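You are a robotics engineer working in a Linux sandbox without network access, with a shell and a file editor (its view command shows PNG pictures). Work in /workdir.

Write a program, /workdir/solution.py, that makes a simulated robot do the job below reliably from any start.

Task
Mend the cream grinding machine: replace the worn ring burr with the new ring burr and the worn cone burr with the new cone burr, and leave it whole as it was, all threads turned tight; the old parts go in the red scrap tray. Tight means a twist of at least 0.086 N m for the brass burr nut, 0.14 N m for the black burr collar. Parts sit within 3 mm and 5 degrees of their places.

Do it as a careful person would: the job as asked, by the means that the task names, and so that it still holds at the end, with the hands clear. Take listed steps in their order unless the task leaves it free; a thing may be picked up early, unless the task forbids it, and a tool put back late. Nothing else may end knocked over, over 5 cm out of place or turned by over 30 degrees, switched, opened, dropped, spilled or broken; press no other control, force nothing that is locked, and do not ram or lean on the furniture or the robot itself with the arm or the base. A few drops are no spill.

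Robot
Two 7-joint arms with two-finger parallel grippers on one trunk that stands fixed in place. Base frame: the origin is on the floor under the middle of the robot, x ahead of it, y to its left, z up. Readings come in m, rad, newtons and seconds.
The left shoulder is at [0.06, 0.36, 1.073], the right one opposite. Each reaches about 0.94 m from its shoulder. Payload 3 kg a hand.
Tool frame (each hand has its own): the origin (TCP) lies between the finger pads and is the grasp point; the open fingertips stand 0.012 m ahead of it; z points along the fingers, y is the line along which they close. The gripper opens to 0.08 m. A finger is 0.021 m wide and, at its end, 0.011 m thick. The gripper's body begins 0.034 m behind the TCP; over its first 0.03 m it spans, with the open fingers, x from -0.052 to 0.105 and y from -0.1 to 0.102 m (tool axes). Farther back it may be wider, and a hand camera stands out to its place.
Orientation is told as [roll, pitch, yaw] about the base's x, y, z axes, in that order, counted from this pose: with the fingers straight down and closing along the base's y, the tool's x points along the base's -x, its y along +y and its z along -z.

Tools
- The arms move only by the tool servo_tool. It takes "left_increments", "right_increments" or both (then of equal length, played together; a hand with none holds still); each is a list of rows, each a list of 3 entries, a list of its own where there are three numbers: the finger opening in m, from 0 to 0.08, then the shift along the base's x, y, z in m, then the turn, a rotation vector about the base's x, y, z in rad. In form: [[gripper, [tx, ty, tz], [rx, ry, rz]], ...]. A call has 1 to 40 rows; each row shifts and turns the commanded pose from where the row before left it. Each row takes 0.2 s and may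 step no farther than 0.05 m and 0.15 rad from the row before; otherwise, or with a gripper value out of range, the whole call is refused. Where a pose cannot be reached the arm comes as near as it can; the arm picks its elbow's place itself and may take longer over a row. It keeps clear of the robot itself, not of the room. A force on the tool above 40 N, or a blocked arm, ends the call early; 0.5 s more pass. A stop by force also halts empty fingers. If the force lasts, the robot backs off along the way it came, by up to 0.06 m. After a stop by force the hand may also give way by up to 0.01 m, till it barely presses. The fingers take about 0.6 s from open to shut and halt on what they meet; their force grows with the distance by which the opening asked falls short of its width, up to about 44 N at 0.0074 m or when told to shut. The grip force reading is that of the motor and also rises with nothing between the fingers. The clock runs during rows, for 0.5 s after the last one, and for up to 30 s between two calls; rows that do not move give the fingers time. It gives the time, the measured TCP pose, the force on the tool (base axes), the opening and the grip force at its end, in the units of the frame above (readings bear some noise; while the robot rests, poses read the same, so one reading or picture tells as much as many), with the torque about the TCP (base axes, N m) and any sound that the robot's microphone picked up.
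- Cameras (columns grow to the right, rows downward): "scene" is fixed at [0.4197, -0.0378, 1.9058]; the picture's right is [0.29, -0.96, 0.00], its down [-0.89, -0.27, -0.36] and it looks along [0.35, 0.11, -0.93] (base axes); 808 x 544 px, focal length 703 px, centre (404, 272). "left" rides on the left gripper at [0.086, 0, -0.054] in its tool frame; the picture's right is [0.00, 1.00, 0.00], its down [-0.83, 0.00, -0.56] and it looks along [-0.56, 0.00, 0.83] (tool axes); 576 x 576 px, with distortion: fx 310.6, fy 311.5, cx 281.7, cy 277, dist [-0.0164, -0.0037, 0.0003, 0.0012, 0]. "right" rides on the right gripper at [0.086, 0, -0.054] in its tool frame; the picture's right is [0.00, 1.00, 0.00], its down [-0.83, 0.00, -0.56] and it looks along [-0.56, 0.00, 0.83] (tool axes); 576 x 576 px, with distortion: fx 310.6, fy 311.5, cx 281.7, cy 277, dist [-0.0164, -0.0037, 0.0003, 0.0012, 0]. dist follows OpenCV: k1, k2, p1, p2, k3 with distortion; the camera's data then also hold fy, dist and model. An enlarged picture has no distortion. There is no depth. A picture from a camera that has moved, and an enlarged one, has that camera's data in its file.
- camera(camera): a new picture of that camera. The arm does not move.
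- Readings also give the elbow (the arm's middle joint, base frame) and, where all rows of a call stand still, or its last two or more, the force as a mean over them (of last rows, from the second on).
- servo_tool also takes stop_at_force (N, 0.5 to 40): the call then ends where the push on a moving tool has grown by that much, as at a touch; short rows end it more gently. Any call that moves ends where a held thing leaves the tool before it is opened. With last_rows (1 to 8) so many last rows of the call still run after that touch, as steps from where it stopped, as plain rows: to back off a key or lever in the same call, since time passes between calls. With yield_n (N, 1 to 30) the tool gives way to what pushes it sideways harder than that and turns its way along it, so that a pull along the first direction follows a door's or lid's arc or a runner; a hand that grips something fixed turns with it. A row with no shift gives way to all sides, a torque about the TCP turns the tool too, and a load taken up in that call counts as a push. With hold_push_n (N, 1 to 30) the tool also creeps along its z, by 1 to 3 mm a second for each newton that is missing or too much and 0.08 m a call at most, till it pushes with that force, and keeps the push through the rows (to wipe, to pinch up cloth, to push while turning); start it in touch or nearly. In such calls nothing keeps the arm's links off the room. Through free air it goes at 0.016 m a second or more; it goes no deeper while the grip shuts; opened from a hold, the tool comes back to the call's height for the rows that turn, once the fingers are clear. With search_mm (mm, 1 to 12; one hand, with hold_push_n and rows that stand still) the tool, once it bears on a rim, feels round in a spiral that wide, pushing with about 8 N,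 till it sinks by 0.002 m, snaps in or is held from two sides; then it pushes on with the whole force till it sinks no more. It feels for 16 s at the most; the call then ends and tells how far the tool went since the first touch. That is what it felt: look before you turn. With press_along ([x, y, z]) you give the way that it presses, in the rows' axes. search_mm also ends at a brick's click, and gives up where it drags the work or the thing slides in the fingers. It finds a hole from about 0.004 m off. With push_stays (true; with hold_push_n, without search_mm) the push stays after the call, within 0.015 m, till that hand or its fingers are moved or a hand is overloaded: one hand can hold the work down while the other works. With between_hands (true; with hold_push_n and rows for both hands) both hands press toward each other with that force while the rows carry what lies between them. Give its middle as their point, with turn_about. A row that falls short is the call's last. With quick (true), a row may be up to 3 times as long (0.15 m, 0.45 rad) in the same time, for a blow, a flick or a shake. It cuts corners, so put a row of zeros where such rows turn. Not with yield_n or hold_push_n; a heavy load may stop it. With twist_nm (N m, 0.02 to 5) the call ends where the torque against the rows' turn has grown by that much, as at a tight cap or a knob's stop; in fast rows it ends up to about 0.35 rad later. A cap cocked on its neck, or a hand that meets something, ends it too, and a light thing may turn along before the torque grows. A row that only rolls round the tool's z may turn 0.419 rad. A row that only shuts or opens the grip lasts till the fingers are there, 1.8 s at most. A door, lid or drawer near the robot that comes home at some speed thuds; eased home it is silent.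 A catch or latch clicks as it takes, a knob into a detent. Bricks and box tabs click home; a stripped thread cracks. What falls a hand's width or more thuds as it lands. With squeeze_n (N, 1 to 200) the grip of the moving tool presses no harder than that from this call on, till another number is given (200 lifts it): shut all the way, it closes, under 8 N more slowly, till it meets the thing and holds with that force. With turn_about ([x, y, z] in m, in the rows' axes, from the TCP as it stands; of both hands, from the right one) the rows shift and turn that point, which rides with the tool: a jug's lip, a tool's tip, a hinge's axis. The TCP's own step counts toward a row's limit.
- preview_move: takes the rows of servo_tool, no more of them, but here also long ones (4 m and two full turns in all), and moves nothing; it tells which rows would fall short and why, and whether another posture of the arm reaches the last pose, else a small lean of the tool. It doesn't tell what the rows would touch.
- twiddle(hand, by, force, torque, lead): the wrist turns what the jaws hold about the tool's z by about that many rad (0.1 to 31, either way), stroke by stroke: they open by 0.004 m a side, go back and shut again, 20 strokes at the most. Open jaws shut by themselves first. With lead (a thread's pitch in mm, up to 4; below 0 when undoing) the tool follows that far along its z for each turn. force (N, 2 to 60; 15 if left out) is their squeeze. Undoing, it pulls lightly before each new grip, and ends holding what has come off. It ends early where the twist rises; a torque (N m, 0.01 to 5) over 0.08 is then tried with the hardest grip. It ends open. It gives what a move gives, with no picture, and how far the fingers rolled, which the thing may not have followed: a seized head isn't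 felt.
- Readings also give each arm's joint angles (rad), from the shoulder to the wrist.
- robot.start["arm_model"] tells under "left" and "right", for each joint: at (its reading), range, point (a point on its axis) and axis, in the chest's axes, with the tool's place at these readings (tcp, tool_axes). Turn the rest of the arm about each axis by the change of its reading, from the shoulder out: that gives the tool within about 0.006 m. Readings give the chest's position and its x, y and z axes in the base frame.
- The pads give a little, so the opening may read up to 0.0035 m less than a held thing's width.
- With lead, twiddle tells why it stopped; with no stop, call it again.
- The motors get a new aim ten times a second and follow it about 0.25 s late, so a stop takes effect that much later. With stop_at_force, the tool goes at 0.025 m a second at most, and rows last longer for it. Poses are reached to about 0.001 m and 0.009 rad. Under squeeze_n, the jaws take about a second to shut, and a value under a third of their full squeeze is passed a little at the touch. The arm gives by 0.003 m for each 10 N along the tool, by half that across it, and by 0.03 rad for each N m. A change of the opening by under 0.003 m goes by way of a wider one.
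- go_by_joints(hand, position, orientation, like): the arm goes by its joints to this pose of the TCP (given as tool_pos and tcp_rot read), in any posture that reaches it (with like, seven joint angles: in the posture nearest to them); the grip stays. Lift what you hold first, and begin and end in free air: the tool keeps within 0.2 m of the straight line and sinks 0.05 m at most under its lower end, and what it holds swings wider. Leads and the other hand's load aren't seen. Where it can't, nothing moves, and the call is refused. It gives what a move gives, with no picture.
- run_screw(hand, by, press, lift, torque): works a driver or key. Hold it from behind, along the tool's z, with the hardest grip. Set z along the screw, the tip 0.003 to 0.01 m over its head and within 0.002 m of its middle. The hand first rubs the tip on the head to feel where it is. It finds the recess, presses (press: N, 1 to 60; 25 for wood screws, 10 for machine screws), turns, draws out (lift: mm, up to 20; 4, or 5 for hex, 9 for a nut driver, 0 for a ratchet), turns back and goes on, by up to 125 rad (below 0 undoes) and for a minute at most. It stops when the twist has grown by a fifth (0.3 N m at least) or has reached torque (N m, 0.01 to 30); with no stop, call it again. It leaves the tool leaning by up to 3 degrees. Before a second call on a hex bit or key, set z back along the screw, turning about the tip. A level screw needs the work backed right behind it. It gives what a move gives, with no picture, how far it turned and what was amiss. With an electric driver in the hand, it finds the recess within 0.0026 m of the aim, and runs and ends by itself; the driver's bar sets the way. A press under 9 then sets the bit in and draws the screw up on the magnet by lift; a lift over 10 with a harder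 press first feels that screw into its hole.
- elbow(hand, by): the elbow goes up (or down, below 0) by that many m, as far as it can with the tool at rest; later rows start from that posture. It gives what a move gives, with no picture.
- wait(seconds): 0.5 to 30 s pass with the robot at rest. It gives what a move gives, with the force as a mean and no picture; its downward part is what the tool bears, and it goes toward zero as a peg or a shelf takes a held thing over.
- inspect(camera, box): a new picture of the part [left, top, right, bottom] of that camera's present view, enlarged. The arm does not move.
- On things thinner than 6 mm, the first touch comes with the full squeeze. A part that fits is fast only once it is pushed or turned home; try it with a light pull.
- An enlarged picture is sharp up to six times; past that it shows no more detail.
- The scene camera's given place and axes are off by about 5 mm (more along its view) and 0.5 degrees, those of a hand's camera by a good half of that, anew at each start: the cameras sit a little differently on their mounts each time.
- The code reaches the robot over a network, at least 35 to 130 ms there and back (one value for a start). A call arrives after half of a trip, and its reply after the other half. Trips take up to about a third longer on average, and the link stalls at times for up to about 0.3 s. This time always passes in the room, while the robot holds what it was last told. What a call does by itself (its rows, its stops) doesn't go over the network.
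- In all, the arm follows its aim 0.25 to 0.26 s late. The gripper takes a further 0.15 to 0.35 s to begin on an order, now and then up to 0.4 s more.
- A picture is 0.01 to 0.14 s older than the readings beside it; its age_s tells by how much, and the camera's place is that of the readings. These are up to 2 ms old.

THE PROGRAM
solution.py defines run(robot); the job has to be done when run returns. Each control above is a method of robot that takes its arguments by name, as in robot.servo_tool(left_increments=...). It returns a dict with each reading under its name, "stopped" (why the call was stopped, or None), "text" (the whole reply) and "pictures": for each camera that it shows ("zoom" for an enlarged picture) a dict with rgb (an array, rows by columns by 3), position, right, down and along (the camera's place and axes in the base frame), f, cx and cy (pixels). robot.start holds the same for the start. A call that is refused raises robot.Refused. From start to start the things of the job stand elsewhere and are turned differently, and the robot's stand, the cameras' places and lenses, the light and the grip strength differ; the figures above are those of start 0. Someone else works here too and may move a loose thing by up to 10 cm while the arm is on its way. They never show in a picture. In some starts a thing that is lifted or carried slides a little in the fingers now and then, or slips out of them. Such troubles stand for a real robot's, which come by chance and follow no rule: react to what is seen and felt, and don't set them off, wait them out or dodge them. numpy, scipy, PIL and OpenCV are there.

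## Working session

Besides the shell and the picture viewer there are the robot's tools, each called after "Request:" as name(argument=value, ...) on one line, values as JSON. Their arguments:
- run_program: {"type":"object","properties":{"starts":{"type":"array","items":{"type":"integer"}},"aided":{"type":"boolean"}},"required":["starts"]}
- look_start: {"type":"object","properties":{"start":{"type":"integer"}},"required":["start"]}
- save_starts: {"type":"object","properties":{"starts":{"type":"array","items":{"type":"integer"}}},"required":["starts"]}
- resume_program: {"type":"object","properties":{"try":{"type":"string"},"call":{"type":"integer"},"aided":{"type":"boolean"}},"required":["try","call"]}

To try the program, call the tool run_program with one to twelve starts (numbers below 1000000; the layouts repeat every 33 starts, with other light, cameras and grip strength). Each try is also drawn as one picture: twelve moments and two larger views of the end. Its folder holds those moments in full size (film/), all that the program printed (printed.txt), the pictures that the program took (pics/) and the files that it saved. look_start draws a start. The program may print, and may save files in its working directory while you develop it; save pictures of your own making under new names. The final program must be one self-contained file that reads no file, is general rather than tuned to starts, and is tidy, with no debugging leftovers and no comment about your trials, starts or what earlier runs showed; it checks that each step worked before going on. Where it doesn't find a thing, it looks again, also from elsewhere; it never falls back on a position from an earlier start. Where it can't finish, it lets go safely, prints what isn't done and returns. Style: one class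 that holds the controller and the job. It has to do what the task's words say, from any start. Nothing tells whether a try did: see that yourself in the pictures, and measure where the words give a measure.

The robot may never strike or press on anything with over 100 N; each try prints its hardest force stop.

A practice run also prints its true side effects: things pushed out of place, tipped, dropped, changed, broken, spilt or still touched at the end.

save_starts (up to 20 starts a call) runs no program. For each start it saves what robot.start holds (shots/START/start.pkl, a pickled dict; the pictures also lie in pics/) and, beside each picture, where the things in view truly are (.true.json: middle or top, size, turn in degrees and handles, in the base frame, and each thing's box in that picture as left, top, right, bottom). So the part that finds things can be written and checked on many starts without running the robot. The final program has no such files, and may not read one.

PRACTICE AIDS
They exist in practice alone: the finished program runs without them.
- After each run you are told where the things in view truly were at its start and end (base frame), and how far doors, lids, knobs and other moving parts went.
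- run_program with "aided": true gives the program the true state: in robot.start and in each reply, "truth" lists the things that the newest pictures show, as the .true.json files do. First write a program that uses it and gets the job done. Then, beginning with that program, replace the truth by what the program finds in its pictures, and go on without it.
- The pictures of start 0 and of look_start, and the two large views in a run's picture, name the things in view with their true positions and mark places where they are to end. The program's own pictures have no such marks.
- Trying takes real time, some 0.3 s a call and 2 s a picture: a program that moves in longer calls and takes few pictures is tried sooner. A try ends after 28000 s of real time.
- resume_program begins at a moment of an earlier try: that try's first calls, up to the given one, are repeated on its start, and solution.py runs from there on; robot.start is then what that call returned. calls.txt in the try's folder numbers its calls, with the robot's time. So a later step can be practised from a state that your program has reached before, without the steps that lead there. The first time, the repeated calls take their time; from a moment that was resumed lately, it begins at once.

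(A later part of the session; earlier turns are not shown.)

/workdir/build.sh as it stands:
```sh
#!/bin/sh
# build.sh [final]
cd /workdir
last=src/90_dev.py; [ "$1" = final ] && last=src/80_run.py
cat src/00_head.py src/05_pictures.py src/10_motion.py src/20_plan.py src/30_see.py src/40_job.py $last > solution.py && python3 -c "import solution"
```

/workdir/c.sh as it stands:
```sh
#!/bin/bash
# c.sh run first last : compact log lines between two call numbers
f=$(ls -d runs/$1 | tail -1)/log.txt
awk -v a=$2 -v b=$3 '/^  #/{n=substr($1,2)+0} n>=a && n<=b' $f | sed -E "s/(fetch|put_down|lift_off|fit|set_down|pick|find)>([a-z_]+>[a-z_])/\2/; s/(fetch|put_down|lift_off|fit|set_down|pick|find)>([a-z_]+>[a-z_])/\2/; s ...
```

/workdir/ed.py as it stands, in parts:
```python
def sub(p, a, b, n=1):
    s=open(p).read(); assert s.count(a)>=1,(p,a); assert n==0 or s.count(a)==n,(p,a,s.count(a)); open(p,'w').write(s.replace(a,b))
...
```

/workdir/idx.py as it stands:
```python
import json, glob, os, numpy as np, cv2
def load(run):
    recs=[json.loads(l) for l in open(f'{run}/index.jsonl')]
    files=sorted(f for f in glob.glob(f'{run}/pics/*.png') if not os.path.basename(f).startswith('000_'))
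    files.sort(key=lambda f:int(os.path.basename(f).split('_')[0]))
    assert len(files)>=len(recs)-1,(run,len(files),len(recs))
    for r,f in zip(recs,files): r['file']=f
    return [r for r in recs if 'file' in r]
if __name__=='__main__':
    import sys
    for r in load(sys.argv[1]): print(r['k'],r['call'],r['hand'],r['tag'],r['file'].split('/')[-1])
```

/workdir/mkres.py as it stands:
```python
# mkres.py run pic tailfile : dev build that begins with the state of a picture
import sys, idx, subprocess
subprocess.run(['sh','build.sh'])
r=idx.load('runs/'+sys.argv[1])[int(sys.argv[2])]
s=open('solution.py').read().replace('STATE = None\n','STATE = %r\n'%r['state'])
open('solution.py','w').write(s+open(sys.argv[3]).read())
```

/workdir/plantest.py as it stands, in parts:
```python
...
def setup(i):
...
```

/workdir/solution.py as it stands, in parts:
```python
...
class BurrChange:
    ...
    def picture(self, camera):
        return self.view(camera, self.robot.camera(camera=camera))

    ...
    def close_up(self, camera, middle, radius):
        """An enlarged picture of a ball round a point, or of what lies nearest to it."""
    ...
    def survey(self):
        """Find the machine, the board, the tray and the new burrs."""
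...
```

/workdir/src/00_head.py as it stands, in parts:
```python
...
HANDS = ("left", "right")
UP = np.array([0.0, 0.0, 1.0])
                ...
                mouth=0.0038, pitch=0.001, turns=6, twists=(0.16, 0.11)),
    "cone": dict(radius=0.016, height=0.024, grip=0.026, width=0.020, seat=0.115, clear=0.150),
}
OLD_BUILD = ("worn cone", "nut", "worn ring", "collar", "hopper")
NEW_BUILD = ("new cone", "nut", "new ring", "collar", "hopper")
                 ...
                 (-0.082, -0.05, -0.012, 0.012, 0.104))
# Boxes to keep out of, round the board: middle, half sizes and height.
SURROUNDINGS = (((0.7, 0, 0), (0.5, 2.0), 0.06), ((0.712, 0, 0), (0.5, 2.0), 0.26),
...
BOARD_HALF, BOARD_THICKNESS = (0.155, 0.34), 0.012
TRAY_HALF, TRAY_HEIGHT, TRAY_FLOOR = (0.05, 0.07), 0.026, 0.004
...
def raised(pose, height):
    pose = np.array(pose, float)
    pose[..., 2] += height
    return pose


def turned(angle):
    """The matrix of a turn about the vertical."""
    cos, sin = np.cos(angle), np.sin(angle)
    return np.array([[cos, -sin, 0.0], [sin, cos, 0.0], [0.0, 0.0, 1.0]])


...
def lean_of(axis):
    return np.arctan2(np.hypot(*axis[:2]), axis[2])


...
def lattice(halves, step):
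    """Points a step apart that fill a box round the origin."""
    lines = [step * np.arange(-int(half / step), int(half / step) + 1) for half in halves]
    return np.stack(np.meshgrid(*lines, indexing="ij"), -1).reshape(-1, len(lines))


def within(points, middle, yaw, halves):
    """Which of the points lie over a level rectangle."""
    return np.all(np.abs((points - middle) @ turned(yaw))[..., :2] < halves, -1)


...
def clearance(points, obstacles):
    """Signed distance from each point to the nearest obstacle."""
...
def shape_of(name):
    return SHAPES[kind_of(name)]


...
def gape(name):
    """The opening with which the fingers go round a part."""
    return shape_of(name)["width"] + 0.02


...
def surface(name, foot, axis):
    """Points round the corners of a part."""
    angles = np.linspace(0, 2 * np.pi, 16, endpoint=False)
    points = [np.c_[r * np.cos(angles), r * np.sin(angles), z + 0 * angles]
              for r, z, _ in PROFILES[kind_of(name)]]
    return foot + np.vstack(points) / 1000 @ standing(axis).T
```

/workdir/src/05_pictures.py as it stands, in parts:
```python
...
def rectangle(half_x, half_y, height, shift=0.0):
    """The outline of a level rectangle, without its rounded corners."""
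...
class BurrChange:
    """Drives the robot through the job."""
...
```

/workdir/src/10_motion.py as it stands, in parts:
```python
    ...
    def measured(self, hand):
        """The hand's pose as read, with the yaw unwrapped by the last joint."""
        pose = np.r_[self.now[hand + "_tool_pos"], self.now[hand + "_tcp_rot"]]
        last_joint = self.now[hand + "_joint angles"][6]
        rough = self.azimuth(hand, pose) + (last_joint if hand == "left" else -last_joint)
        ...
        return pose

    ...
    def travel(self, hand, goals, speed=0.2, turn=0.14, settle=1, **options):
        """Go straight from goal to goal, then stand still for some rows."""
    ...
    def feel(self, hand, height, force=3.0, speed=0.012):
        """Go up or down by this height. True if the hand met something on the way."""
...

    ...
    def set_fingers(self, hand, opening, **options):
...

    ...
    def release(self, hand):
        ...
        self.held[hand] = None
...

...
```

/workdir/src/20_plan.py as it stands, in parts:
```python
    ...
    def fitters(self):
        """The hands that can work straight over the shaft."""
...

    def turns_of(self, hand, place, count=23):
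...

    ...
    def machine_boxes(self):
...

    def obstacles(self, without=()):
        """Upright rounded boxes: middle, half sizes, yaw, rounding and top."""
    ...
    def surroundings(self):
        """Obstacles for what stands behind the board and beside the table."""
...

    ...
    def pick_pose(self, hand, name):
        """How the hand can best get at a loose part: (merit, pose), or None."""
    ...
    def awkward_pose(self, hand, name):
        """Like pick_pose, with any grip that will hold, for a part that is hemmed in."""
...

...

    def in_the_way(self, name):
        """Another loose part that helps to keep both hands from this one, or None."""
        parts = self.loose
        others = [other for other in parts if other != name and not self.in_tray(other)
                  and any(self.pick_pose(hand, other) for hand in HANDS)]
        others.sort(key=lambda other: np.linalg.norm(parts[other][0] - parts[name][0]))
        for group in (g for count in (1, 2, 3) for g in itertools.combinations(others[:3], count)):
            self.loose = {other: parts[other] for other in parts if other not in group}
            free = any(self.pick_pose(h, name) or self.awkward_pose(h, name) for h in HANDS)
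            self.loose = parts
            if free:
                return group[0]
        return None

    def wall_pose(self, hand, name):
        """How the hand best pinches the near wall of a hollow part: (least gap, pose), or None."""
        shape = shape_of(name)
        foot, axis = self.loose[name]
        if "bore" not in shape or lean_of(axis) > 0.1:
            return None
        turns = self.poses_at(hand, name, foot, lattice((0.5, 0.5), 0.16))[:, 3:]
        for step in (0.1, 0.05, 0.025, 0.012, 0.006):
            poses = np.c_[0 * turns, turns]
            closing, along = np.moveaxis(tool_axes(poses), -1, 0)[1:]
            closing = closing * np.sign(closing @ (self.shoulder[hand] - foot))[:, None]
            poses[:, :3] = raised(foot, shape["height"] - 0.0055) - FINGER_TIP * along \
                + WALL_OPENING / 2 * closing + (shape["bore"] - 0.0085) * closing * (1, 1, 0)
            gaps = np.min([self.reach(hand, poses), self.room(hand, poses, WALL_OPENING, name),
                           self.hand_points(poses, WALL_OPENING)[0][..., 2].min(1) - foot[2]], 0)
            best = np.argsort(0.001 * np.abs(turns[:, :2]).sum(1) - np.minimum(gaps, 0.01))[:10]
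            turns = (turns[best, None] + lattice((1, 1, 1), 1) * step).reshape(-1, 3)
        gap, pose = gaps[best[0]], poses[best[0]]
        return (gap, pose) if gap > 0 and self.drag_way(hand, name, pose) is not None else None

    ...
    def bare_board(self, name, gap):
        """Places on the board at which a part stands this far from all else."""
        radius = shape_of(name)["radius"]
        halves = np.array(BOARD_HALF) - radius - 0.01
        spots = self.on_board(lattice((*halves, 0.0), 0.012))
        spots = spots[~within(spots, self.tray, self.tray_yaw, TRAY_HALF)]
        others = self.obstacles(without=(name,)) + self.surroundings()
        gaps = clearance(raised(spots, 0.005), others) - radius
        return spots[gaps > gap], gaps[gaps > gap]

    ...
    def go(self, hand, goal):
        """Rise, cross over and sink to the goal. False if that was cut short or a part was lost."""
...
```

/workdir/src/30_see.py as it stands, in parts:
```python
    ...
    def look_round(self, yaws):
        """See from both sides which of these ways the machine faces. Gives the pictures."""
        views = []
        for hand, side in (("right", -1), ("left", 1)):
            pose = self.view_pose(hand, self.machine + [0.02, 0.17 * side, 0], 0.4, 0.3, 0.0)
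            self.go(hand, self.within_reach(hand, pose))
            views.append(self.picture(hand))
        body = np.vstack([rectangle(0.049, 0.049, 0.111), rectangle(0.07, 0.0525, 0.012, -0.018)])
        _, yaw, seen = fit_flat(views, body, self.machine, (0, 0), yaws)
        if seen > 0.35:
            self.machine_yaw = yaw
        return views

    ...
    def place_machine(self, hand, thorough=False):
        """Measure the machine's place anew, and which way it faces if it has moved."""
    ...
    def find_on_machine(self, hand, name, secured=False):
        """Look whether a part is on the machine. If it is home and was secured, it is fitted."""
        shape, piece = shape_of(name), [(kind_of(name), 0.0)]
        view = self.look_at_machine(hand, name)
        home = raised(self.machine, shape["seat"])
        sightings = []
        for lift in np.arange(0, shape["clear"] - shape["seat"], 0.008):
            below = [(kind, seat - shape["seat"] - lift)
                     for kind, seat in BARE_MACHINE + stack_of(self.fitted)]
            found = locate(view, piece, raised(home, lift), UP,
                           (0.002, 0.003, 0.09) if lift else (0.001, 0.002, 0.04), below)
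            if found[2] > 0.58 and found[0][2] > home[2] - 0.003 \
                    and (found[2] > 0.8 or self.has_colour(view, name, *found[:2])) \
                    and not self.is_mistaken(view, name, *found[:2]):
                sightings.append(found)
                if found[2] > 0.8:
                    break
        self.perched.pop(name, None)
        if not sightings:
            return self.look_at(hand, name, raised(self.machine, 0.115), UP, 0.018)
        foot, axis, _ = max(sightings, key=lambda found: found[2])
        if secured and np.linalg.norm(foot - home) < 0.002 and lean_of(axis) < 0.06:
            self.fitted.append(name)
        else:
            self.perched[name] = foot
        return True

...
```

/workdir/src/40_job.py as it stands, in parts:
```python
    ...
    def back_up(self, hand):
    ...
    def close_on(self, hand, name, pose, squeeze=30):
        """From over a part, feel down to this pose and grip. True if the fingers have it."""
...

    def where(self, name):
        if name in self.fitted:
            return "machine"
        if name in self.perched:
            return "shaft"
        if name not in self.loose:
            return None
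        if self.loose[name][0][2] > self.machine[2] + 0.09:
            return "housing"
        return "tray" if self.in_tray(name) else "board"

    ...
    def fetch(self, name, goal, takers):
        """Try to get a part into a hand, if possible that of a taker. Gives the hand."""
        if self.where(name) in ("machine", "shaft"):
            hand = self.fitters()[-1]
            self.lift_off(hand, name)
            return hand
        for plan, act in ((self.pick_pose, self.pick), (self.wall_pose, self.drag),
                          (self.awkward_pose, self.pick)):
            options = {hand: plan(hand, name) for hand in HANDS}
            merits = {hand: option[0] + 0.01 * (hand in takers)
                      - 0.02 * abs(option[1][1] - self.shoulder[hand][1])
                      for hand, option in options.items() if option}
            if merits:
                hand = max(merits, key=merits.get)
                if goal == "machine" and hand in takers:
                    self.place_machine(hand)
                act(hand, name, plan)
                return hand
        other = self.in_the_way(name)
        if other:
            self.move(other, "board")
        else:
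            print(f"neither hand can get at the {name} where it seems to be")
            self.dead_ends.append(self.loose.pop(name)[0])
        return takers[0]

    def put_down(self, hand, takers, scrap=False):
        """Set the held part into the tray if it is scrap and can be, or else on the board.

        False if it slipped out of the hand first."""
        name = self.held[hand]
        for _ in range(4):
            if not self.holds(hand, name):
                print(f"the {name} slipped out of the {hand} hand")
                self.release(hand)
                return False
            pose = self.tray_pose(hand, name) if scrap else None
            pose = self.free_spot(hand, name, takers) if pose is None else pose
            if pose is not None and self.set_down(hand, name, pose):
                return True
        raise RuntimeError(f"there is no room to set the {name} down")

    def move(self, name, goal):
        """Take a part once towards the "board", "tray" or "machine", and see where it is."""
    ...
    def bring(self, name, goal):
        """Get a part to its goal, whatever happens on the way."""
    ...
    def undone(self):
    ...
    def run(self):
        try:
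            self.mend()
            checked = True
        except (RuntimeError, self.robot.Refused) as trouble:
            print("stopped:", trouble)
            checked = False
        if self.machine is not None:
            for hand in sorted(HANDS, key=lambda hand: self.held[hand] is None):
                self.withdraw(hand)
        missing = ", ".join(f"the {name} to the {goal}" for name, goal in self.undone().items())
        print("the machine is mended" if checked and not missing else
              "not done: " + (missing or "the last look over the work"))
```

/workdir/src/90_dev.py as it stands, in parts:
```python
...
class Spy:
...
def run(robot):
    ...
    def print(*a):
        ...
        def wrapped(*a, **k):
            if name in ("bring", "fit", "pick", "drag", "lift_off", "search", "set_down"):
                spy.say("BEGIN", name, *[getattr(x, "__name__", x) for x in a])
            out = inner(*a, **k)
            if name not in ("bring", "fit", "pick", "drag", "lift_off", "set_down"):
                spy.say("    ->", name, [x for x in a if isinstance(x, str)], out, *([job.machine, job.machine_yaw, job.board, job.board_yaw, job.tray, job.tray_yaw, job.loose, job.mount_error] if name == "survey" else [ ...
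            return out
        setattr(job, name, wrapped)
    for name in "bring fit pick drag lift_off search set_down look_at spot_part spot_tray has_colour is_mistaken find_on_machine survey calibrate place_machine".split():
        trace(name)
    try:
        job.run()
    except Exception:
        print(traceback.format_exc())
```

```bash
cd /workdir && cp -r src src_037 && sed -n '/^class BurrChange/,/moving/p' old/final_037.py; cat ed.py; python3 idx.py runs/038_start560 | sed -n 44,60p
```

```text
class BurrChange:
    """Drives the robot through the job."""

    def __init__(self, robot):
        self.robot = robot
        self.now = dict(robot.start)
        chest = np.array(self.now["chest position"])
        self.shoulder = {h: chest + self.now["arm_model"][h]["point"][0] for h in HANDS}
        self.lens = {camera: prepared(picture) for camera, picture in self.now["pictures"].items()}
        self.mount_error = {camera: (np.zeros(3), np.zeros(3)) for camera in self.lens}
        self.board_tint = {}
        self.aim = {h: self.measured(h) for h in HANDS}
        self.mount = {h: ((self.lens[h]["eye"] - self.aim[h][:3]) @ tool_axes(self.aim[h]),
                          self.lens[h]["axes"] @ tool_axes(self.aim[h])) for h in HANDS}
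        self.rest = {}  # where each hand waits while the other works
        self.opening = {h: 0.08 for h in HANDS}
        self.held = {h: None for h in HANDS}
        self.slanted = {h: False for h in HANDS}  # whether the grip is not square to the part
        self.in_hand = {}  # foot and axis of the held part, in the tool frame
        self.machine = self.board = self.tray = None
        self.machine_yaw = self.board_yaw = self.tray_yaw = self.hopper_yaw = 0.0
        self.fitted = list(OLD_BUILD)
        self.perched = {}  # foot of a part that is on the shaft but not home or not tight
        self.loose = {}  # foot and axis of the parts that lie about
        self.blocked = []  # points at which something unforeseen was felt
        self.failed_poses = {h: [] for h in HANDS}
        self.dead_ends = []  # places at which a part seemed to be, but no hand can get at it

    # ------------------------------------------------------------------ moving
def sub(p, a, b, n=1):
    s=open(p).read(); assert s.count(a)>=1,(p,a); assert n==0 or s.count(a)==n,(p,a,s.count(a)); open(p,'w').write(s.replace(a,b))
def swap(p, start, end, new):
    s=open(p).read(); a=s.index(start); b=s.index(end,a+1) if end else len(s); open(p,'w').write(s[:a]+new+s[b:])
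H,P,M,L,E,J,D=['src/'+f for f in('00_head.py','05_pictures.py','10_motion.py','20_plan.py','30_see.py','40_job.py','90_dev.py')]
43 250 left move>put_down>set_down>look_in_hand>close_up 291_zoom.png
44 255 left move>find>look_at>close_up 296_zoom.png
45 259 right move>fetch>place_machine>look_at_machine>close_up 301_zoom.png
46 262 right move>fetch>pick>approach>look_at>close_up 304_zoom.png
47 272 right move>fit>look_in_hand>close_up 314_zoom.png
48 280 right move>fit>look_in_hand>close_up 323_zoom.png
49 285 right move>fit>find_on_machine>look_at_machine>close_up 328_zoom.png
50 288 right move>fetch>place_machine>look_at_machine>close_up 331_zoom.png
51 291 right move>fetch>pick>approach>look_at>close_up 334_zoom.png
52 301 right move>fit>look_in_hand>close_up 345_zoom.png
53 369 right move>fit>find_on_machine>look_at_machine>close_up 417_zoom.png
54 373 left move>fetch>pick>approach>look_at>close_up 421_zoom.png
55 382 left move>put_down>set_down>look_in_hand>close_up 431_zoom.png
56 387 left move>find>look_at>close_up 436_zoom.png
57 391 right move>fetch>place_machine>look_at_machine>close_up 440_zoom.png
58 394 right move>fetch>pick>approach>look_at>close_up 443_zoom.png
59 407 left move>find>search>spot_part>picture 457_left.png
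```

```bash
cd /workdir && python3 - <<'E'
from ed import *
import glob
init=[f for f in glob.glob('src/*.py') if 'self.dead_ends = []' in open(f).read()][0]
sub(init,"""        self.dead_ends = []""","""        self.kept_free = []  # the boxes of the machine's own place, while it stands aside
        self.dead_ends = []""")
sub(H,"""    "cone": dict(radius=0.016, height=0.024, grip=0.026, width=0.020, seat=0.115, clear=0.150),
""","""    "cone": dict(radius=0.016, height=0.024, grip=0.026, width=0.020, seat=0.115, clear=0.150),
    "seat": dict(radius=0.027, height=0.010, grip=0.0142, width=0.054, seat=0.112),
""")
sub(L,"""    def wall_pose(self, hand, name):""",'''    def can_shift(self, goal):
        """Whether the machine's way to this place is free, and it would stand on the board."""
        rim = self.tray + rectangle(*TRAY_HALF, 0.0)[:, 0] @ turned(self.tray_yaw).T
        things = np.vstack([rim, *(surface(name, *place) for name, place in self.loose.items())])
        shifts = np.linspace(0, 1, 12)[:, None, None] * (goal - self.machine)
        gaps = clearance(things - shifts, self.machine_boxes()).min(1)
        base = goal + rectangle(*MACHINE_BASE)[:, 0] @ turned(self.machine_yaw).T
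        return gaps.min() > min(gaps[0], 0.008) - 0.001 \\
            and within(base, self.board, self.board_yaw, BOARD_HALF).all()

    def place_aside(self, name):
        """The nearest place for the machine that gives a hand room to pick a part up, or None."""
        here, fitter = self.machine, self.fitters()[-1]

        def gives_room(shift):
            self.machine = here + shift
            room = fitter in self.fitters() and any(self.pick_pose(hand, name) for hand in HANDS)
            self.machine = here
            return room

        for shift in sorted(lattice((0.13, 0.13, 0.0), 0.02), key=np.linalg.norm):
            if self.can_shift(here + shift) and gives_room(shift) and gives_room(0.8 * shift):
                return here + shift
        return None

    def wall_pose(self, hand, name):''')
sub(L,"""        others = self.obstacles(without=(name,)) + self.surroundings()
        gaps = clearance(raised(spots""","""        others = self.obstacles(without=(name,)) + self.surroundings() + self.kept_free
        gaps = clearance(raised(spots""")
sub(H,"""# Boxes to keep out of,""","""MACHINE_BASE = (0.07, 0.0525, 0.012, -0.018)  # half sizes, height and offset along x
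# Boxes to keep out of,""")
sub(E,"rectangle(0.07, 0.0525, 0.012, -0.018)","rectangle(*MACHINE_BASE)")
sub(E,"""        if secured and np.linalg.norm(foot - home) < 0.002 and lean_of(axis) < 0.06:
            self.fitted.append(name)
""","""        off = (foot - home) / (0.008, 0.008, 0.002)  # the machine may have shifted with it
        if secured and np.linalg.norm(off) < 1 and lean_of(axis) < 0.06:
            self.fitted.append(name)
""")
sub(J,"""    def where(self, name):""",'''    def shift_machine(self, goal):
        """Lift the machine a little by its neck and set it down at the goal."""
        neck = "collar" if "collar" in self.fitted else "seat"
        hand, shape = self.fitters()[-1], shape_of(neck)
        self.place_machine(hand)
        for _ in range(4):
            if np.linalg.norm(goal - self.machine) < 0.004:
                return
            yaws = self.turns_of(hand, self.machine, 100)[20:-20]
            pose = np.r_[raised(self.machine, shape["seat"] + shape["grip"]), 0, 0,
                         yaws[np.argmin(np.abs(np.cos(yaws - self.machine_yaw)))]]
            self.set_fingers(hand, gape(neck))
            if self.go(hand, raised(pose, 0.05)) and self.close_on(hand, neck, pose, 200):
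                start, gripped = self.aim[hand], self.measured(hand)
                end = start + np.r_[goal - self.machine, 0, 0, 0]
                if not self.feel(hand, 0.009, force=28.0):
                    self.travel(hand, raised(end, 0.009), 0.02, stop_at_force=6.0)
                self.travel(hand, np.r_[self.aim[hand][:2], start[2:]], 0.012)
                self.machine = self.machine + (self.measured(hand) - gripped)[:3] * (1, 1, 0)
                self.release(hand)
                self.back_up(hand)
            self.place_machine(hand, thorough=True)
        raise RuntimeError("the machine will not be shifted")

    def where(self, name):''')
sub(J,"""            self.move(other, "board")
        else:
""","""            self.move(other, "board")
        elif not self.get_from_behind(name):
""")
sub(J,"""    def put_down(self, hand, takers, scrap=False):""",'''    def get_from_behind(self, name):
        """Set the machine aside while a part that it hems in is moved. False if that is no use."""
        busy = self.kept_free or self.perched or "hopper" in self.fitted
        aside = None if busy else self.place_aside(name)
        if aside is None:
            return False
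        home, hemmed_in, self.kept_free = self.machine, self.loose[name][0], self.machine_boxes()
        self.shift_machine(aside)
        for _ in range(4):
            self.move(name, "board")
            if self.where(name) == "board" and self.can_shift(home) \\
                    and np.linalg.norm(self.loose[name][0] - hemmed_in) > 0.03:
                self.shift_machine(home)
                self.kept_free = []
                return True
        raise RuntimeError(f"the {name} did not get out from behind the machine")

    def put_down(self, hand, takers, scrap=False):''')
sub(J,"""        missing = ", ".join(f"the {name} to the {goal}" for name, goal in self.undone().items())
""","""        missing = ", ".join([f"the {name} to the {goal}" for name, goal in self.undone().items()]
                            + ["the machine back to its place"] * bool(self.kept_free))
""")
sub(D,"bring fit pick drag","shift_machine place_aside bring fit pick drag")
E
cat > t560.py <<'E'


def mend(self):
    self.kept_free = []
    self.aim = {h: self.measured(h) for h in HANDS}
    self.opening = {h: float(min(self.now[h + "_width"], 0.08)) for h in HANDS}
    self.held = {h: None for h in HANDS}
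    self.fitted, self.perched, self.dead_ends, self.failed_poses = [], {}, [], {h: [] for h in HANDS}
    z = self.machine[2]
    self.loose = {n: (np.array([x, y, z + 0.004 * n.startswith("worn")]), UP) for n, x, y in (
        ("hopper", 0.699, -0.206), ("nut", 0.687, 0.116), ("collar", 0.673, -0.341), ("worn ring", 0.857, -0.324),
        ("worn cone", 0.841, -0.256), ("new ring", 0.799, 0.177), ("new cone", 0.875, 0.009))}
    self.bring("new cone", "machine")


BurrChange.mend = mend
E
python3 mkres.py 038_start560 45 t560.py && python3 - <<'E'
import time, numpy as np, solution as S, plantest
j=plantest.setup(32); j.fitted=[]; z=j.machine[2]
j.loose={n: (np.array([x, y, z + 0.004 * n.startswith("worn")]), S.UP) for n, x, y in (
        ("hopper", 0.699, -0.206), ("nut", 0.687, 0.116), ("collar", 0.673, -0.341), ("worn ring", 0.857, -0.324),
        ("worn cone", 0.841, -0.256), ("new ring", 0.799, 0.177), ("new cone", 0.875, 0.009))}
print(j.fitters())
for p in ((0.875,0.009),(0.84,-0.04),(0.87,-0.04),(0.90,-0.04),(0.85,-0.09),(0.90,0.04),(0.92,0.0)):
    j.loose['new cone']=(np.array([*p,z]),S.UP)
    t=time.time(); a=j.place_aside('new cone'); print(p, None if a is None else (a-j.machine).round(3), round(time.time()-t,1))
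E
```

```text
['right']
(0.875, 0.009) None 5.4
(0.84, -0.04) None 8.6
(0.87, -0.04) None 6.7
(0.9, -0.04) None 5.7
(0.85, -0.09) [0.   0.04 0.  ] 4.5
(0.9, 0.04) None 5.5
(0.92, 0.0) None 5.4
```

```bash
cd /workdir && python3 - <<'E'
from ed import *
sub(L,"""            room = fitter in self.fitters() and any(self.pick_pose(hand, name) for hand in HANDS)
""","""            room = fitter in self.fitters() and self.can_pick(name)
""")
sub(L,"""            free = any(self.pick_pose(h, name) or self.awkward_pose(h, name) for h in HANDS)
""","""            free = self.can_pick(name)
""")
sub(L,"""    def in_the_way(self, name):""","""    def can_pick(self, name):
        return any(self.pick_pose(hand, name) or self.awkward_pose(hand, name) for hand in HANDS)

    def in_the_way(self, name):""")
E
python3 mkres.py 038_start560 45 t560.py && cat > as1.py <<'E'
import time, numpy as np, solution as S, plantest
np.set_printoptions(precision=3,suppress=True,linewidth=200)
j=plantest.setup(32); j.fitted=[]; z=j.machine[2]
j.loose={n: (np.array([x, y, z + 0.004 * n.startswith("worn")]), S.UP) for n, x, y in (
        ("hopper", 0.699, -0.206), ("nut", 0.687, 0.116), ("collar", 0.673, -0.341), ("worn ring", 0.857, -0.324),
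        ("worn cone", 0.841, -0.256), ("new ring", 0.799, 0.177), ("new cone", 0.875, 0.009))}
for p in ((0.875,0.009),(0.84,-0.04),(0.87,-0.04),(0.90,-0.04),(0.85,-0.09),(0.90,0.04),(0.92,0.0)):
    j.loose['new cone']=(np.array([*p,z]),S.UP)
    t=time.time(); a=j.place_aside('new cone'); t=time.time()-t
    M=j.machine; j.machine=M+(0,-0.5,0); free=[(h,f.__name__,f(h,'new cone')) for h in S.HANDS for f in (j.pick_pose,j.awkward_pose) if f(h,'new cone')]; j.machine=M
    print(p, None if a is None else (a-j.machine).round(3), round(t,1), free[:1])
E
python3 as1.py
```

```text
(0.875, 0.009) [-0.04 -0.06  0.  ] 29.1 [('left', 'awkward_pose', (np.float64(0.006011817752372688), array([ 0.872,  0.011,  0.777,  0.   ,  0.7  , -3.613])))]
(0.84, -0.04) [-0.02  0.08  0.  ] 63.6 [('left', 'pick_pose', (np.float64(-0.002474880893193125), array([ 0.84 , -0.04 ,  0.782,  0.   ,  0.6  , -3.681])))]
(0.87, -0.04) None 39.8 [('right', 'pick_pose', (np.float64(0.0014939064137029527), array([ 0.87 , -0.04 ,  0.781,  0.   , -0.5  ,  0.422])))]
(0.9, -0.04) None 10.3 [('right', 'awkward_pose', (np.float64(-0.028424758668342154), array([ 0.893, -0.041,  0.778,  0.   ,  0.8  ,  3.328])))]
(0.85, -0.09) [-0.02  0.    0.  ] 6.5 [('right', 'pick_pose', (np.float64(0.009472727272727273), array([ 0.85 , -0.09 ,  0.78 ,  0.   , -0.3  ,  0.375])))]
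(0.9, 0.04) [-0.02 -0.04  0.  ] 4.1 [('left', 'awkward_pose', (np.float64(-0.012028823783269605), array([ 0.893,  0.043,  0.775,  0.   ,  0.8  , -3.571])))]
(0.92, 0.0) None 5.8 []
```

Request:
resume_program(try="037_start560", call=279, aided=true)

```text
start 560: the program ran to its end; ended at 782 s after 143 calls; force stops 3, the hardest at 40 N; side effects: none; picture: runs/039_start560/film.png
truly, at the start (base frame, m): new cone burr middle [0.806, 0.061, 0.764], turned 150.0 degrees; new ring burr middle [0.799, 0.177, 0.764], turned -113.0 degrees; bean hopper middle [0.763, -0.04, 0.923], turned -90.0 degrees; black burr collar middle [0.763, -0.04, 0.885], turned -90.0 degrees; walnut hopper lid middle [0.763, -0.04, 0.955], turned -90.0 degrees; scrap top [0.858, -0.285, 0.756], turned -90.0 degrees
truly, at the end (base frame, m): new cone burr middle [0.806, 0.061, 0.764], turned 150.0 degrees; new ring burr middle [0.799, 0.177, 0.764], turned -113.0 degrees; bean hopper middle [0.699, -0.207, 0.783], turned -85.0 degrees; brass burr nut middle [0.762, -0.04, 0.899], turned -87.0 degrees; black burr collar middle [0.673, -0.341, 0.771], turned -81.0 degrees; walnut hopper lid middle [0.699, -0.207, 0.815], turned -85.0 degrees; worn ring burr middle [0.762, -0.039, 0.876], turned -86.0 degrees; worn cone burr middle [0.762, -0.04, 0.879], turned -90.0 degrees; scrap top [0.748, -0.132, 0.788], turned 174.0 degrees
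the machine is hard to make out
the machine is hard to make out
the machine is hard to make out
the machine is hard to make out
the machine is hard to make out
stopped: the machine will not be shifted
not done: the new cone to the machine, the nut to the machine, the new ring to the machine, the collar to the machine, the hopper to the machine, the machine back to its place
```

View /workdir/runs/039_start560/film.png

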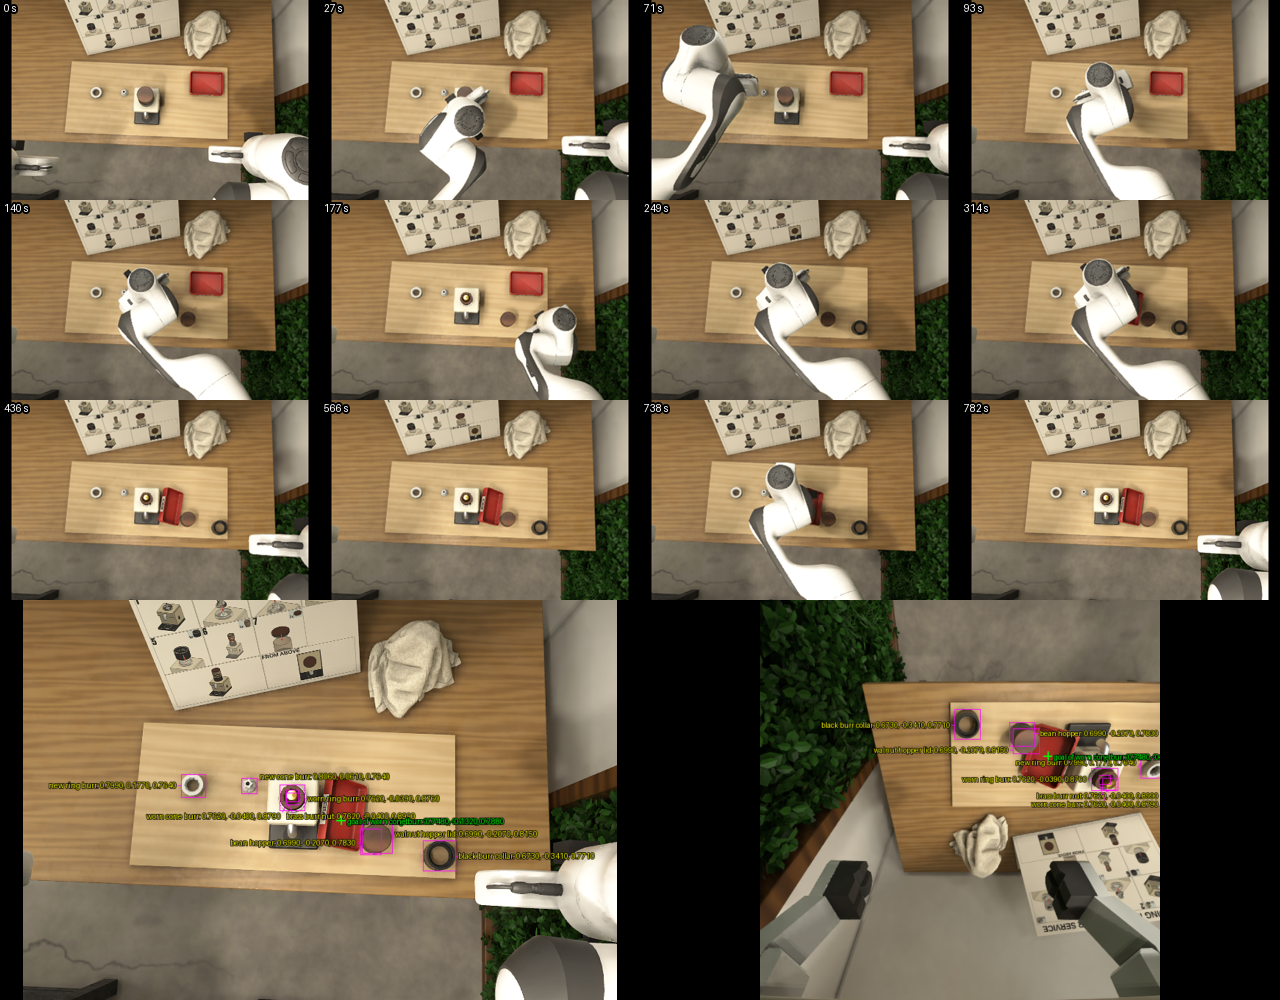

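```bash
cd /workdir; W=210 ./c.sh 039_start560 0 34; head -c 600 runs/039_start560/printed.txt; head -3 runs/039_start560/calls.txt
```

```text
BEGIN bring new cone machine
-> place_aside ['new cone'] [ 0.7225 -0.1001  0.752 ]
#1 565.7 move>get_from_behind>shift_machine>place_machine>look_at_machine r n1 p[0.4908,-0.4904,1.3835] e[0.0,-0.1,-0.1] r[0.121,0.869,-2.815] F[3.21,3.63,-2.77] T0.12 E[-0.02,-0.23,1.37] w0.0802 g0.1   cpu26.6
#2 573.1 move>get_from_behind>shift_machine>place_machine>look_at_machine>go r n32 p[0.7627,-0.0398,0.9444] e[0.2,0.3,1.4] r[0.005,0.002,0.426] F[0.19,0.09,-0.84] T0.01 E[0.35,-0.28,1.2] w0.0802 g0.0  
#3 PIC 0 right zoom move>get_from_behind>shift_machine>place_machine>look_at_machine
locate ['seat','shaft'] foot [ 0.7628 -0.04    0.7519] moved [ 0.3  0.1 -0.1] lean 0.0 seen 0.48 
#4 574.5 move>get_from_behind>shift_machine>place_machine>look_at_machine r n1 p[0.7626,-0.0398,0.9444] e[0.1,0.3,1.4] r[0.005,0.002,0.426] F[-0.06,0.13,-0.27] T0.01 E[0.35,-0.28,1.2] w0.0802 g0.2  
#5 576.0 elbow p[0.7627,-0.0396,0.9444] aim[ 0.7625 -0.0401  0.943 ] E[0.3537,-0.2843,1.199] -> [0.3359,-0.2452,1.2109] ['right hand out of reach,approached as far as the arm can: row 1']
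#6 578.2 move>get_from_behind>shift_machine>place_machine>look_at_machine>go r n8 p[0.7615,-0.0422,0.9577] e[-1.0,-2.1,0.7] r[0.002,0.004,1.224] F[0.01,-0.04,-0.12] T0.01 E[0.34,-0.26,1.21] w0.0802 g0.0  
#7 PIC 1 right zoom move>get_from_behind>shift_machine>place_machine>look_at_machine
locate ['seat','shaft'] foot [ 0.7654 -0.0324  0.7519] moved [ 2.9  7.7 -0. ] lean 0.0 seen 0.38 
#8 579.3 move>get_from_behind>shift_machine>place_machine>look_at_machine r n1 p[0.7615,-0.0421,0.9576] e[-1.0,-2.0,0.6] r[0.003,0.004,1.224] F[-0.29,0.05,-0.11] T-0.03 E[0.34,-0.26,1.21] w0.0802 g0.1  
#9 582.7 move>get_from_behind>shift_machine>place_machine>look_at_machine>go r n14 p[0.7608,-0.0424,1.0781] e[-1.3,-2.2,1.1] r[0.005,0.0,-0.375] F[-0.15,0.12,-0.09] T0.01 E[0.33,-0.24,1.22] w0.0802 g0.1  
#10 PIC 2 right zoom move>get_from_behind>shift_machine>place_machine>look_at_machine
locate ['seat','shaft'] foot [ 0.7653 -0.0418  0.7519] moved [ 2.8 -1.8 -0. ] lean 0.0 seen 0.41 
#11 584.0 move>get_from_behind>shift_machine>place_machine>look_at_machine r n1 p[0.7608,-0.0424,1.0781] e[-1.3,-2.2,1.1] r[0.005,0.0,-0.375] F[-0.13,0.14,0.12] T-0.01 E[0.33,-0.24,1.22] w0.0802 g0.0  
#12 586.8 move>get_from_behind>shift_machine>place_machine>look_at_machine>go r n11 p[0.7612,-0.0412,0.9442] e[-1.3,-1.1,1.2] r[0.0,0.0,0.825] F[0.39,-0.24,-0.45] T-0.01 E[0.34,-0.25,1.21] w0.0802 g0.0  
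#13 PIC 3 right zoom move>get_from_behind>shift_machine>place_machine>look_at_machine
locate ['seat','shaft'] foot [ 0.7625 -0.0402  0.7519] moved [ 0.1 -0.1 -0.1] lean 0.0 seen 0.45 
SAY the machine is hard to make out
-> place_machine ['right'] None 0.0
#14 588.3 move>get_from_behind>shift_machine r n1 p[0.7612,-0.0411,0.9443] e[-1.3,-1.0,1.3] r[0.0,0.0,0.825] F[-0.03,0.08,0.03] T0.0 E[0.34,-0.25,1.21] w0.0741 g0.0  
#15 590.5 move>get_from_behind>shift_machine>go r n8 p[0.7611,-0.0409,0.9285] e[-1.4,-0.8,0.3] r[0.007,0.001,1.553] F[-0.09,0.22,0.05] T0.0 E[0.34,-0.26,1.2] w0.0741 g0.1  
#16 591.5 move>get_from_behind>shift_machine>close_on>feel_down>home_in r n2 p[0.7612,-0.041,0.9286] e[-1.3,-0.9,0.4] r[0.007,0.001,1.553] F[0.18,0.07,0.05] T0.02 E[0.34,-0.26,1.2] w0.0741 g0.1  
#17 592.5 move>get_from_behind>shift_machine>close_on>feel_down>home_in>trim r n2 p[0.7621,-0.0399,0.9285] e[-1.4,-0.6,0.7] r[-0.004,0.0,1.553] F[-0.8,-0.3,0.1] T0.0 E[0.34,-0.26,1.2] w0.0741 g0.0  
#18 594.7 move>get_from_behind>shift_machine>close_on>feel_down>feel r n8 p[0.7626,-0.0406,0.8918] e[-0.9,-1.3,0.6] r[-0.004,0.0,1.553] F[0.4,0.1,0.5] T-0.02 E[0.35,-0.26,1.19] w0.0741 g0.1 
#19 595.9 move>get_from_behind>shift_machine>close_on>feel_down>feel r n3 p[0.7625,-0.0406,0.8771] e[-1.0,-1.3,-0.5] r[-0.002,0.0,1.553] F[0.0,0.0,0.0] T0.01 E[0.35,-0.26,1.19] w0.0741 g0.1 
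#20 596.9 move>get_from_behind>shift_machine>close_on>feel_down>trim r n2 p[0.7616,-0.0406,0.8786] e[-1.8,-1.7,0.2] r[-0.004,0.0,1.553] F[-0.5,0.4,0.5] T0.01 E[0.35,-0.26,1.19] w0.0741 g0.0  
#21 597.8 move>get_from_behind>shift_machine>close_on>feel_down>trim r n2 p[0.7625,-0.0397,0.8783] e[-1.4,-1.1,0.1] r[-0.002,0.0,1.553] F[0.4,-0.6,1.1] T0.03 E[0.35,-0.26,1.19] w0.0741 g0.0  
#22 599.5 move>get_from_behind>shift_machine>close_on>grip r n1 p[0.7629,-0.0399,0.8783] e[-1.0,-1.3,0.1] r[0.002,0.0,1.552] F[3.17,0.82,0.15] T0.09 E[0.35,-0.26,1.18] w0.0536 g35.8 
#23 600.9 move>get_from_behind>shift_machine>feel r n4 p[0.7629,-0.0399,0.8784] e[-1.0,-1.3,-8.8] r[0.001,0.002,1.55] F[6.3,2.1,-12.4] T0.02 E[0.35,-0.26,1.18] w0.0536 g36.2 
#24 601.9 move>get_from_behind>shift_machine r n20 p[0.7627,-0.0398,0.8783] e[38.8,58.8,-8.9] r[0.001,0.0,1.55] F[1.2,1.2,0.3] T0.06 E[0.35,-0.26,1.19] w0.054 g35.6 row 2: F; the commanded pose now lies on the 
#25 603.5 move>get_from_behind>shift_machine r n5 p[0.7628,-0.0398,0.8781] e[-0.2,0.2,-0.1] r[0.0,0.0,1.55] F[-6.0,-3.4,15.0] T0.0 E[0.35,-0.26,1.19] w0.0537 g36.1  
#26 605.1 move>get_from_behind>shift_machine>release r n1 p[0.7627,-0.0398,0.878] e[-0.3,0.2,-0.2] r[0.0,0.0,1.548] F[0.13,0.24,-0.22] T-0.01 E[0.35,-0.26,1.18] w0.0659 g0.1  
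#27 607.1 move>get_from_behind>shift_machine>back_up r n7 p[0.7623,-0.0383,0.9303] e[-0.7,1.7,-7.9] r[0.0,0.0,1.548] F[0.0,-0.06,0.41] T0.0 E[0.34,-0.26,1.2] w0.0659 g0.0  
#28 608.3 move>get_from_behind>shift_machine>place_machine>look_at_machine r n1 p[0.7624,-0.0383,0.9302] e[-0.6,1.7,-8.0] r[0.0,0.0,1.548] F[-0.03,0.32,0.14] T0.03 E[0.34,-0.26,1.2] w0.0802 g0.1  
#29 611.1 move>get_from_behind>shift_machine>place_machine>look_at_machine>go r n11 p[0.7611,-0.0396,0.9348] e[-1.3,0.4,-8.2] r[0.005,-0.002,0.424] F[0.18,-0.33,0.09] T0.02 E[0.33,-0.24,1.21] w0.0802 g0.0  
#30 PIC 4 right zoom move>get_from_behind>shift_machine>place_machine>look_at_machine
locate ['seat','shaft'] foot [ 0.7623 -0.0383  0.752 ] moved [-0.   1.7  0. ] lean 0.0 seen 0.4 
#31 612.2 move>get_from_behind>shift_machine>place_machine>look_at_machine r n1 p[0.7611,-0.0396,0.9348] e[-1.3,0.4,-8.2] r[0.005,-0.002,0.424] F[-0.02,0.22,0.21] T0.0 E[0.33,-0.24,1.21] w0.0802 g0.0  
#32 614.4 move>get_from_behind>shift_machine>place_machine>look_at_machine>go r n8 p[0.7621,-0.0403,0.9489] e[-0.3,-0.3,-8.1] r[0.002,-0.002,1.224] F[0.05,-0.19,-0.2] T-0.01 E[0.34,-0.26,1.21] w0.0802 g0.0  
#33 PIC 5 right zoom move>get_from_behind>shift_machine>place_machine>look_at_machine
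locate ['seat','shaft'] foot [ 0.766  -0.0313  0.752 ] moved [3.7 8.6 0. ] lean 0.0 seen 0.38 
#34 615.5 move>get_from_behind>shift_machine>place_machine>look_at_machine r n1 p[0.7621,-0.0403,0.9489] e[-0.3,-0.3,-8.1] r[0.002,-0.002,1.222] F[0.15,-0.64,0.13] T0.0 E[0.34,-0.26,1.21] w0.0802 g0.1  
the machine is hard to make out
the machine is hard to make out
the machine is hard to make out
the machine is hard to make out
the machine is hard to make out
stopped: the machine will not be shifted
not done: the new cone to the machine, the nut to the machine, the new ring to the machine, the collar to the machine, the hopper to the machine, the machine back to its place
1 0.1 s camera
2 2.5 s camera
3 4.2 s camera
```

```bash
cd /workdir && grep -E "shift_machine(>feel)? " runs/039_start560/log.txt | sed -E 's/move>get_from_behind>//' | cut -c1-520 | head -12
```

```text
  #23 600.9 move>fetch>get_from_behind>shift_machine>feel r n4 p[0.7629, -0.0399, 0.8784] e[-1.0, -1.3, -8.8] r[0.001, 0.002, 1.55] F[6.3, 2.1, -12.4] T0.02 E[0.35, -0.26, 1.18] w0.0536 g36.2 {'stop_at_force': 28.0} 
  #24 601.9 move>fetch>get_from_behind>shift_machine r n20 p[0.7627, -0.0398, 0.8783] e[38.8, 58.8, -8.9] r[0.001, 0.0, 1.55] F[1.2, 1.2, 0.3] T0.06 E[0.35, -0.26, 1.19] w0.054 g35.6 {'stop_at_force': 6.0} stopped in row 2 (right hand): the force on the tool changed by as much as was asked; the commanded pose now lies on the row's line, as far along as the tool got
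  #25 603.5 move>fetch>get_from_behind>shift_machine r n5 p[0.7628, -0.0398, 0.8781] e[-0.2, 0.2, -0.1] r[0.0, 0.0, 1.55] F[-6.0, -3.4, 15.0] T0.0 E[0.35, -0.26, 1.19] w0.0537 g36.1  
  #56 649.8 move>fetch>get_from_behind>shift_machine>feel r n4 p[0.7628, -0.0402, 0.8785] e[-0.0, -0.1, -17.1] r[0.002, 0.002, 1.55] F[9.3, 2.5, -14.4] T-0.07 E[0.35, -0.25, 1.19] w0.0535 g35.9 {'stop_at_force': 28.0} 
  #57 650.9 move>fetch>get_from_behind>shift_machine r n20 p[0.7627, -0.0402, 0.8785] e[39.8, 60.0, -17.1] r[-0.002, -0.003, 1.55] F[8.7, 3.4, -5.9] T-0.02 E[0.35, -0.25, 1.19] w0.0535 g36.1 {'stop_at_force': 6.0} stopped in row 3 (right hand): the force on the tool changed by as much as was asked; the commanded pose now lies on the row's line, as far along as the tool got
  #58 652.5 move>fetch>get_from_behind>shift_machine r n5 p[0.7626, -0.0402, 0.8784] e[-0.1, 0.0, -8.2] r[-0.007, -0.003, 1.55] F[4.7, 2.8, 8.3] T-0.1 E[0.35, -0.25, 1.19] w0.0535 g36.2  
  #87 697.3 move>fetch>get_from_behind>shift_machine>feel r n4 p[0.7625, -0.0401, 0.8786] e[-0.6, -0.9, -24.5] r[-0.003, 0.002, 1.547] F[8.6, 1.5, -12.8] T0.01 E[0.35, -0.25, 1.19] w0.0539 g35.5 {'stop_at_force': 28.0} 
  #88 698.3 move>fetch>get_from_behind>shift_machine r n20 p[0.7625, -0.04, 0.8784] e[39.1, 59.3, -24.7] r[0.002, 0.0, 1.546] F[4.4, 0.8, 0.0] T-0.03 E[0.35, -0.25, 1.19] w0.0539 g35.6 {'stop_at_force': 6.0} stopped in row 2 (right hand): the force on the tool changed by as much as was asked; the commanded pose now lies on the row's line, as far along as the tool got
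  #89 699.9 move>fetch>get_from_behind>shift_machine r n5 p[0.7624, -0.04, 0.8783] e[-0.1, 0.0, -15.8] r[-0.002, 0.0, 1.545] F[0.6, -1.5, 12.1] T-0.08 E[0.35, -0.25, 1.19] w0.0539 g35.7  
  #120 746.9 move>fetch>get_from_behind>shift_machine>feel r n4 p[0.7627, -0.0396, 0.8788] e[0.2, -0.2, -32.1] r[0.002, 0.002, 1.553] F[4.8, 3.0, -11.2] T-0.07 E[0.34, -0.24, 1.19] w0.0538 g36.0 {'stop_at_force': 28.0} 
  #121 747.9 move>fetch>get_from_behind>shift_machine r n20 p[0.7626, -0.0395, 0.8787] e[39.7, 60.2, -32.2] r[0.0, 0.0, 1.553] F[-1.5, -0.3, 1.4] T0.06 E[0.34, -0.24, 1.19] w0.0537 g35.2 {'stop_at_force': 6.0} stopped in row 2 (right hand): the force on the tool changed by as much as was asked; the commanded pose now lies on the row's line, as far along as the tool got
  #122 749.4 move>fetch>get_from_behind>shift_machine r n5 p[0.7627, -0.0395, 0.8785] e[0.2, -0.0, -23.4] r[-0.002, -0.002, 1.552] F[-4.3, -3.2, 13.3] T-0.07 E[0.34, -0.24, 1.19] w0.054 g35.5  
```

```bash
cd /workdir && cat > tw.py <<'E'


def mend(self):
    self.survey()
    self.bring("hopper", "board")
    hand, shape, neck = self.fitters()[-1], shape_of("collar"), "collar"
    self.place_machine(hand)
    yaws = self.turns_of(hand, self.machine, 100)[20:-20]
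    pose = np.r_[raised(self.machine, shape["seat"] + shape["grip"]), 0, 0,
                 yaws[np.argmin(np.abs(np.cos(yaws - self.machine_yaw)))]]
    self.set_fingers(hand, gape(neck))
    if self.go(hand, raised(pose, 0.05)) and self.close_on(hand, neck, pose, 200):
        start, z0 = self.aim[hand], self.measured(hand)[2]
        for k in range(12):
            self.travel(hand, raised(self.aim[hand], 0.002), 0.01, settle=3)
            print(k, np.round(self.now[hand + "_mean force"], 1), self.now[hand + "_torque"], round(1000 * (self.measured(hand)[2] - z0), 1))
            if self.measured(hand)[2] > z0 + 0.004 or self.now[hand + "_mean force"][2] < -30:
                break
        self.close_up(hand, raised(self.machine, 0.05), 0.15)
        self.picture("left")
        if self.measured(hand)[2] > z0 + 0.003:
            for s in (1, -1):
                self.travel(hand, self.aim[hand] + [-0.02 * s, -0.02 * s, 0, 0, 0, 0], 0.02, settle=3)
                print("side", np.round(self.now[hand + "_mean force"], 1), self.now[hand + "_torque"], self.measured(hand))
        self.travel(hand, start, 0.01, settle=3)
        print("down", np.round(self.now[hand + "_mean force"], 1), self.measured(hand))
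        self.release(hand)
        self.back_up(hand)
    self.place_machine(hand, thorough=True)
    print(self.machine, self.machine_yaw)


BurrChange.mend = mend
E
sh build.sh && cat tw.py >> solution.py
```

```text
(no output)
```

Request:
run_program(starts=[560], aided=true)

```text
start 560: the program ran to its end; ended at 154 s after 101 calls; force stops 0; side effects: none; picture: runs/040_start560/film.png
truly, at the start (base frame, m): new cone burr middle [0.806, 0.061, 0.764], turned 150.0 degrees; new ring burr middle [0.799, 0.177, 0.764], turned -113.0 degrees; bean hopper middle [0.763, -0.04, 0.923], turned -90.0 degrees; black burr collar middle [0.763, -0.04, 0.885], turned -90.0 degrees; walnut hopper lid middle [0.763, -0.04, 0.955], turned -90.0 degrees; scrap top [0.858, -0.285, 0.756], turned -90.0 degrees
truly, at the end (base frame, m): new cone burr middle [0.806, 0.061, 0.764], turned 150.0 degrees; new ring burr middle [0.799, 0.177, 0.764], turned -113.0 degrees; bean hopper middle [0.698, -0.208, 0.783], turned -85.0 degrees; brass burr nut middle [0.763, -0.04, 0.899], turned -90.0 degrees; black burr collar middle [0.763, -0.04, 0.885], turned -90.0 degrees; walnut hopper lid middle [0.698, -0.208, 0.815], turned -85.0 degrees; worn ring burr middle [0.763, -0.04, 0.876], turned -90.0 degrees; worn cone burr middle [0.763, -0.04, 0.879], turned -90.0 degrees; scrap top [0.858, -0.285, 0.756], turned -90.0 degrees
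0 [ 0.6  0.6 -4.3] [0.01, -0.05, 0.01] 0.0
1 [  0.3   0.4 -10.2] [-0.03, -0.07, 0.01] 0.1
2 [ -3.5  -0.4 -13.8] [0.03, -0.16, -0.03] 0.1
3 [ -2.5   0.2 -16.6] [0.03, -0.22, 0.01] 0.1
4 [  0.8   1.4 -23.8] [0.01, -0.11, 0.0] 0.2
5 [  1.3   1.3 -27.4] [0.03, -0.09, 0.03] 0.1
6 [  0.7   0.8 -30.6] [0.03, -0.1, 0.07] 0.1
down [-9.3 -3.2 -0.7] [ 0.763  -0.04    0.8898  0.002  -0.005   1.553 ]
[ 0.7627 -0.0399  0.7518] 0.01745329251994332
not done: the worn ring to the tray, the worn cone to the tray, the new cone to the machine, the new ring to the machine, the hopper to the machine
```

```bash
cd /workdir && python3 - <<'E'
s=open('tw.py').read()
s=s.replace('[2] < -30:','[2] < -20:')
a=s.index('        if self.measured(hand)[2] > z0 + 0.003:'); b=s.index('        self.release(hand)')
s=s[:a]+'''        for d in ((0, -1), (-1, 0)):
            p0, a0 = self.measured(hand), self.aim[hand]
            for k in range(8):
                self.travel(hand, self.aim[hand] + [0.002 * d[0], 0.002 * d[1], 0, 0, 0, 0], 0.01, settle=3)
                F = np.array(self.now[hand + "_mean force"])
                print("side", d, k, np.round(F, 1), self.now[hand + "_torque"], np.round(1000 * (self.measured(hand) - p0), 1))
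                if np.hypot(*F[:2]) > 16:
                    break
            self.travel(hand, a0 + (self.measured(hand) - p0) * (1, 1, 0, 0, 0, 0), 0.01, settle=3)
        self.travel(hand, np.r_[self.aim[hand][:2], start[2:]], 0.01, settle=3)
'''+s[b:]
open('tw.py','w').write(s)
E
sh build.sh && cat tw.py >> solution.py
```

```text
(no output)
```

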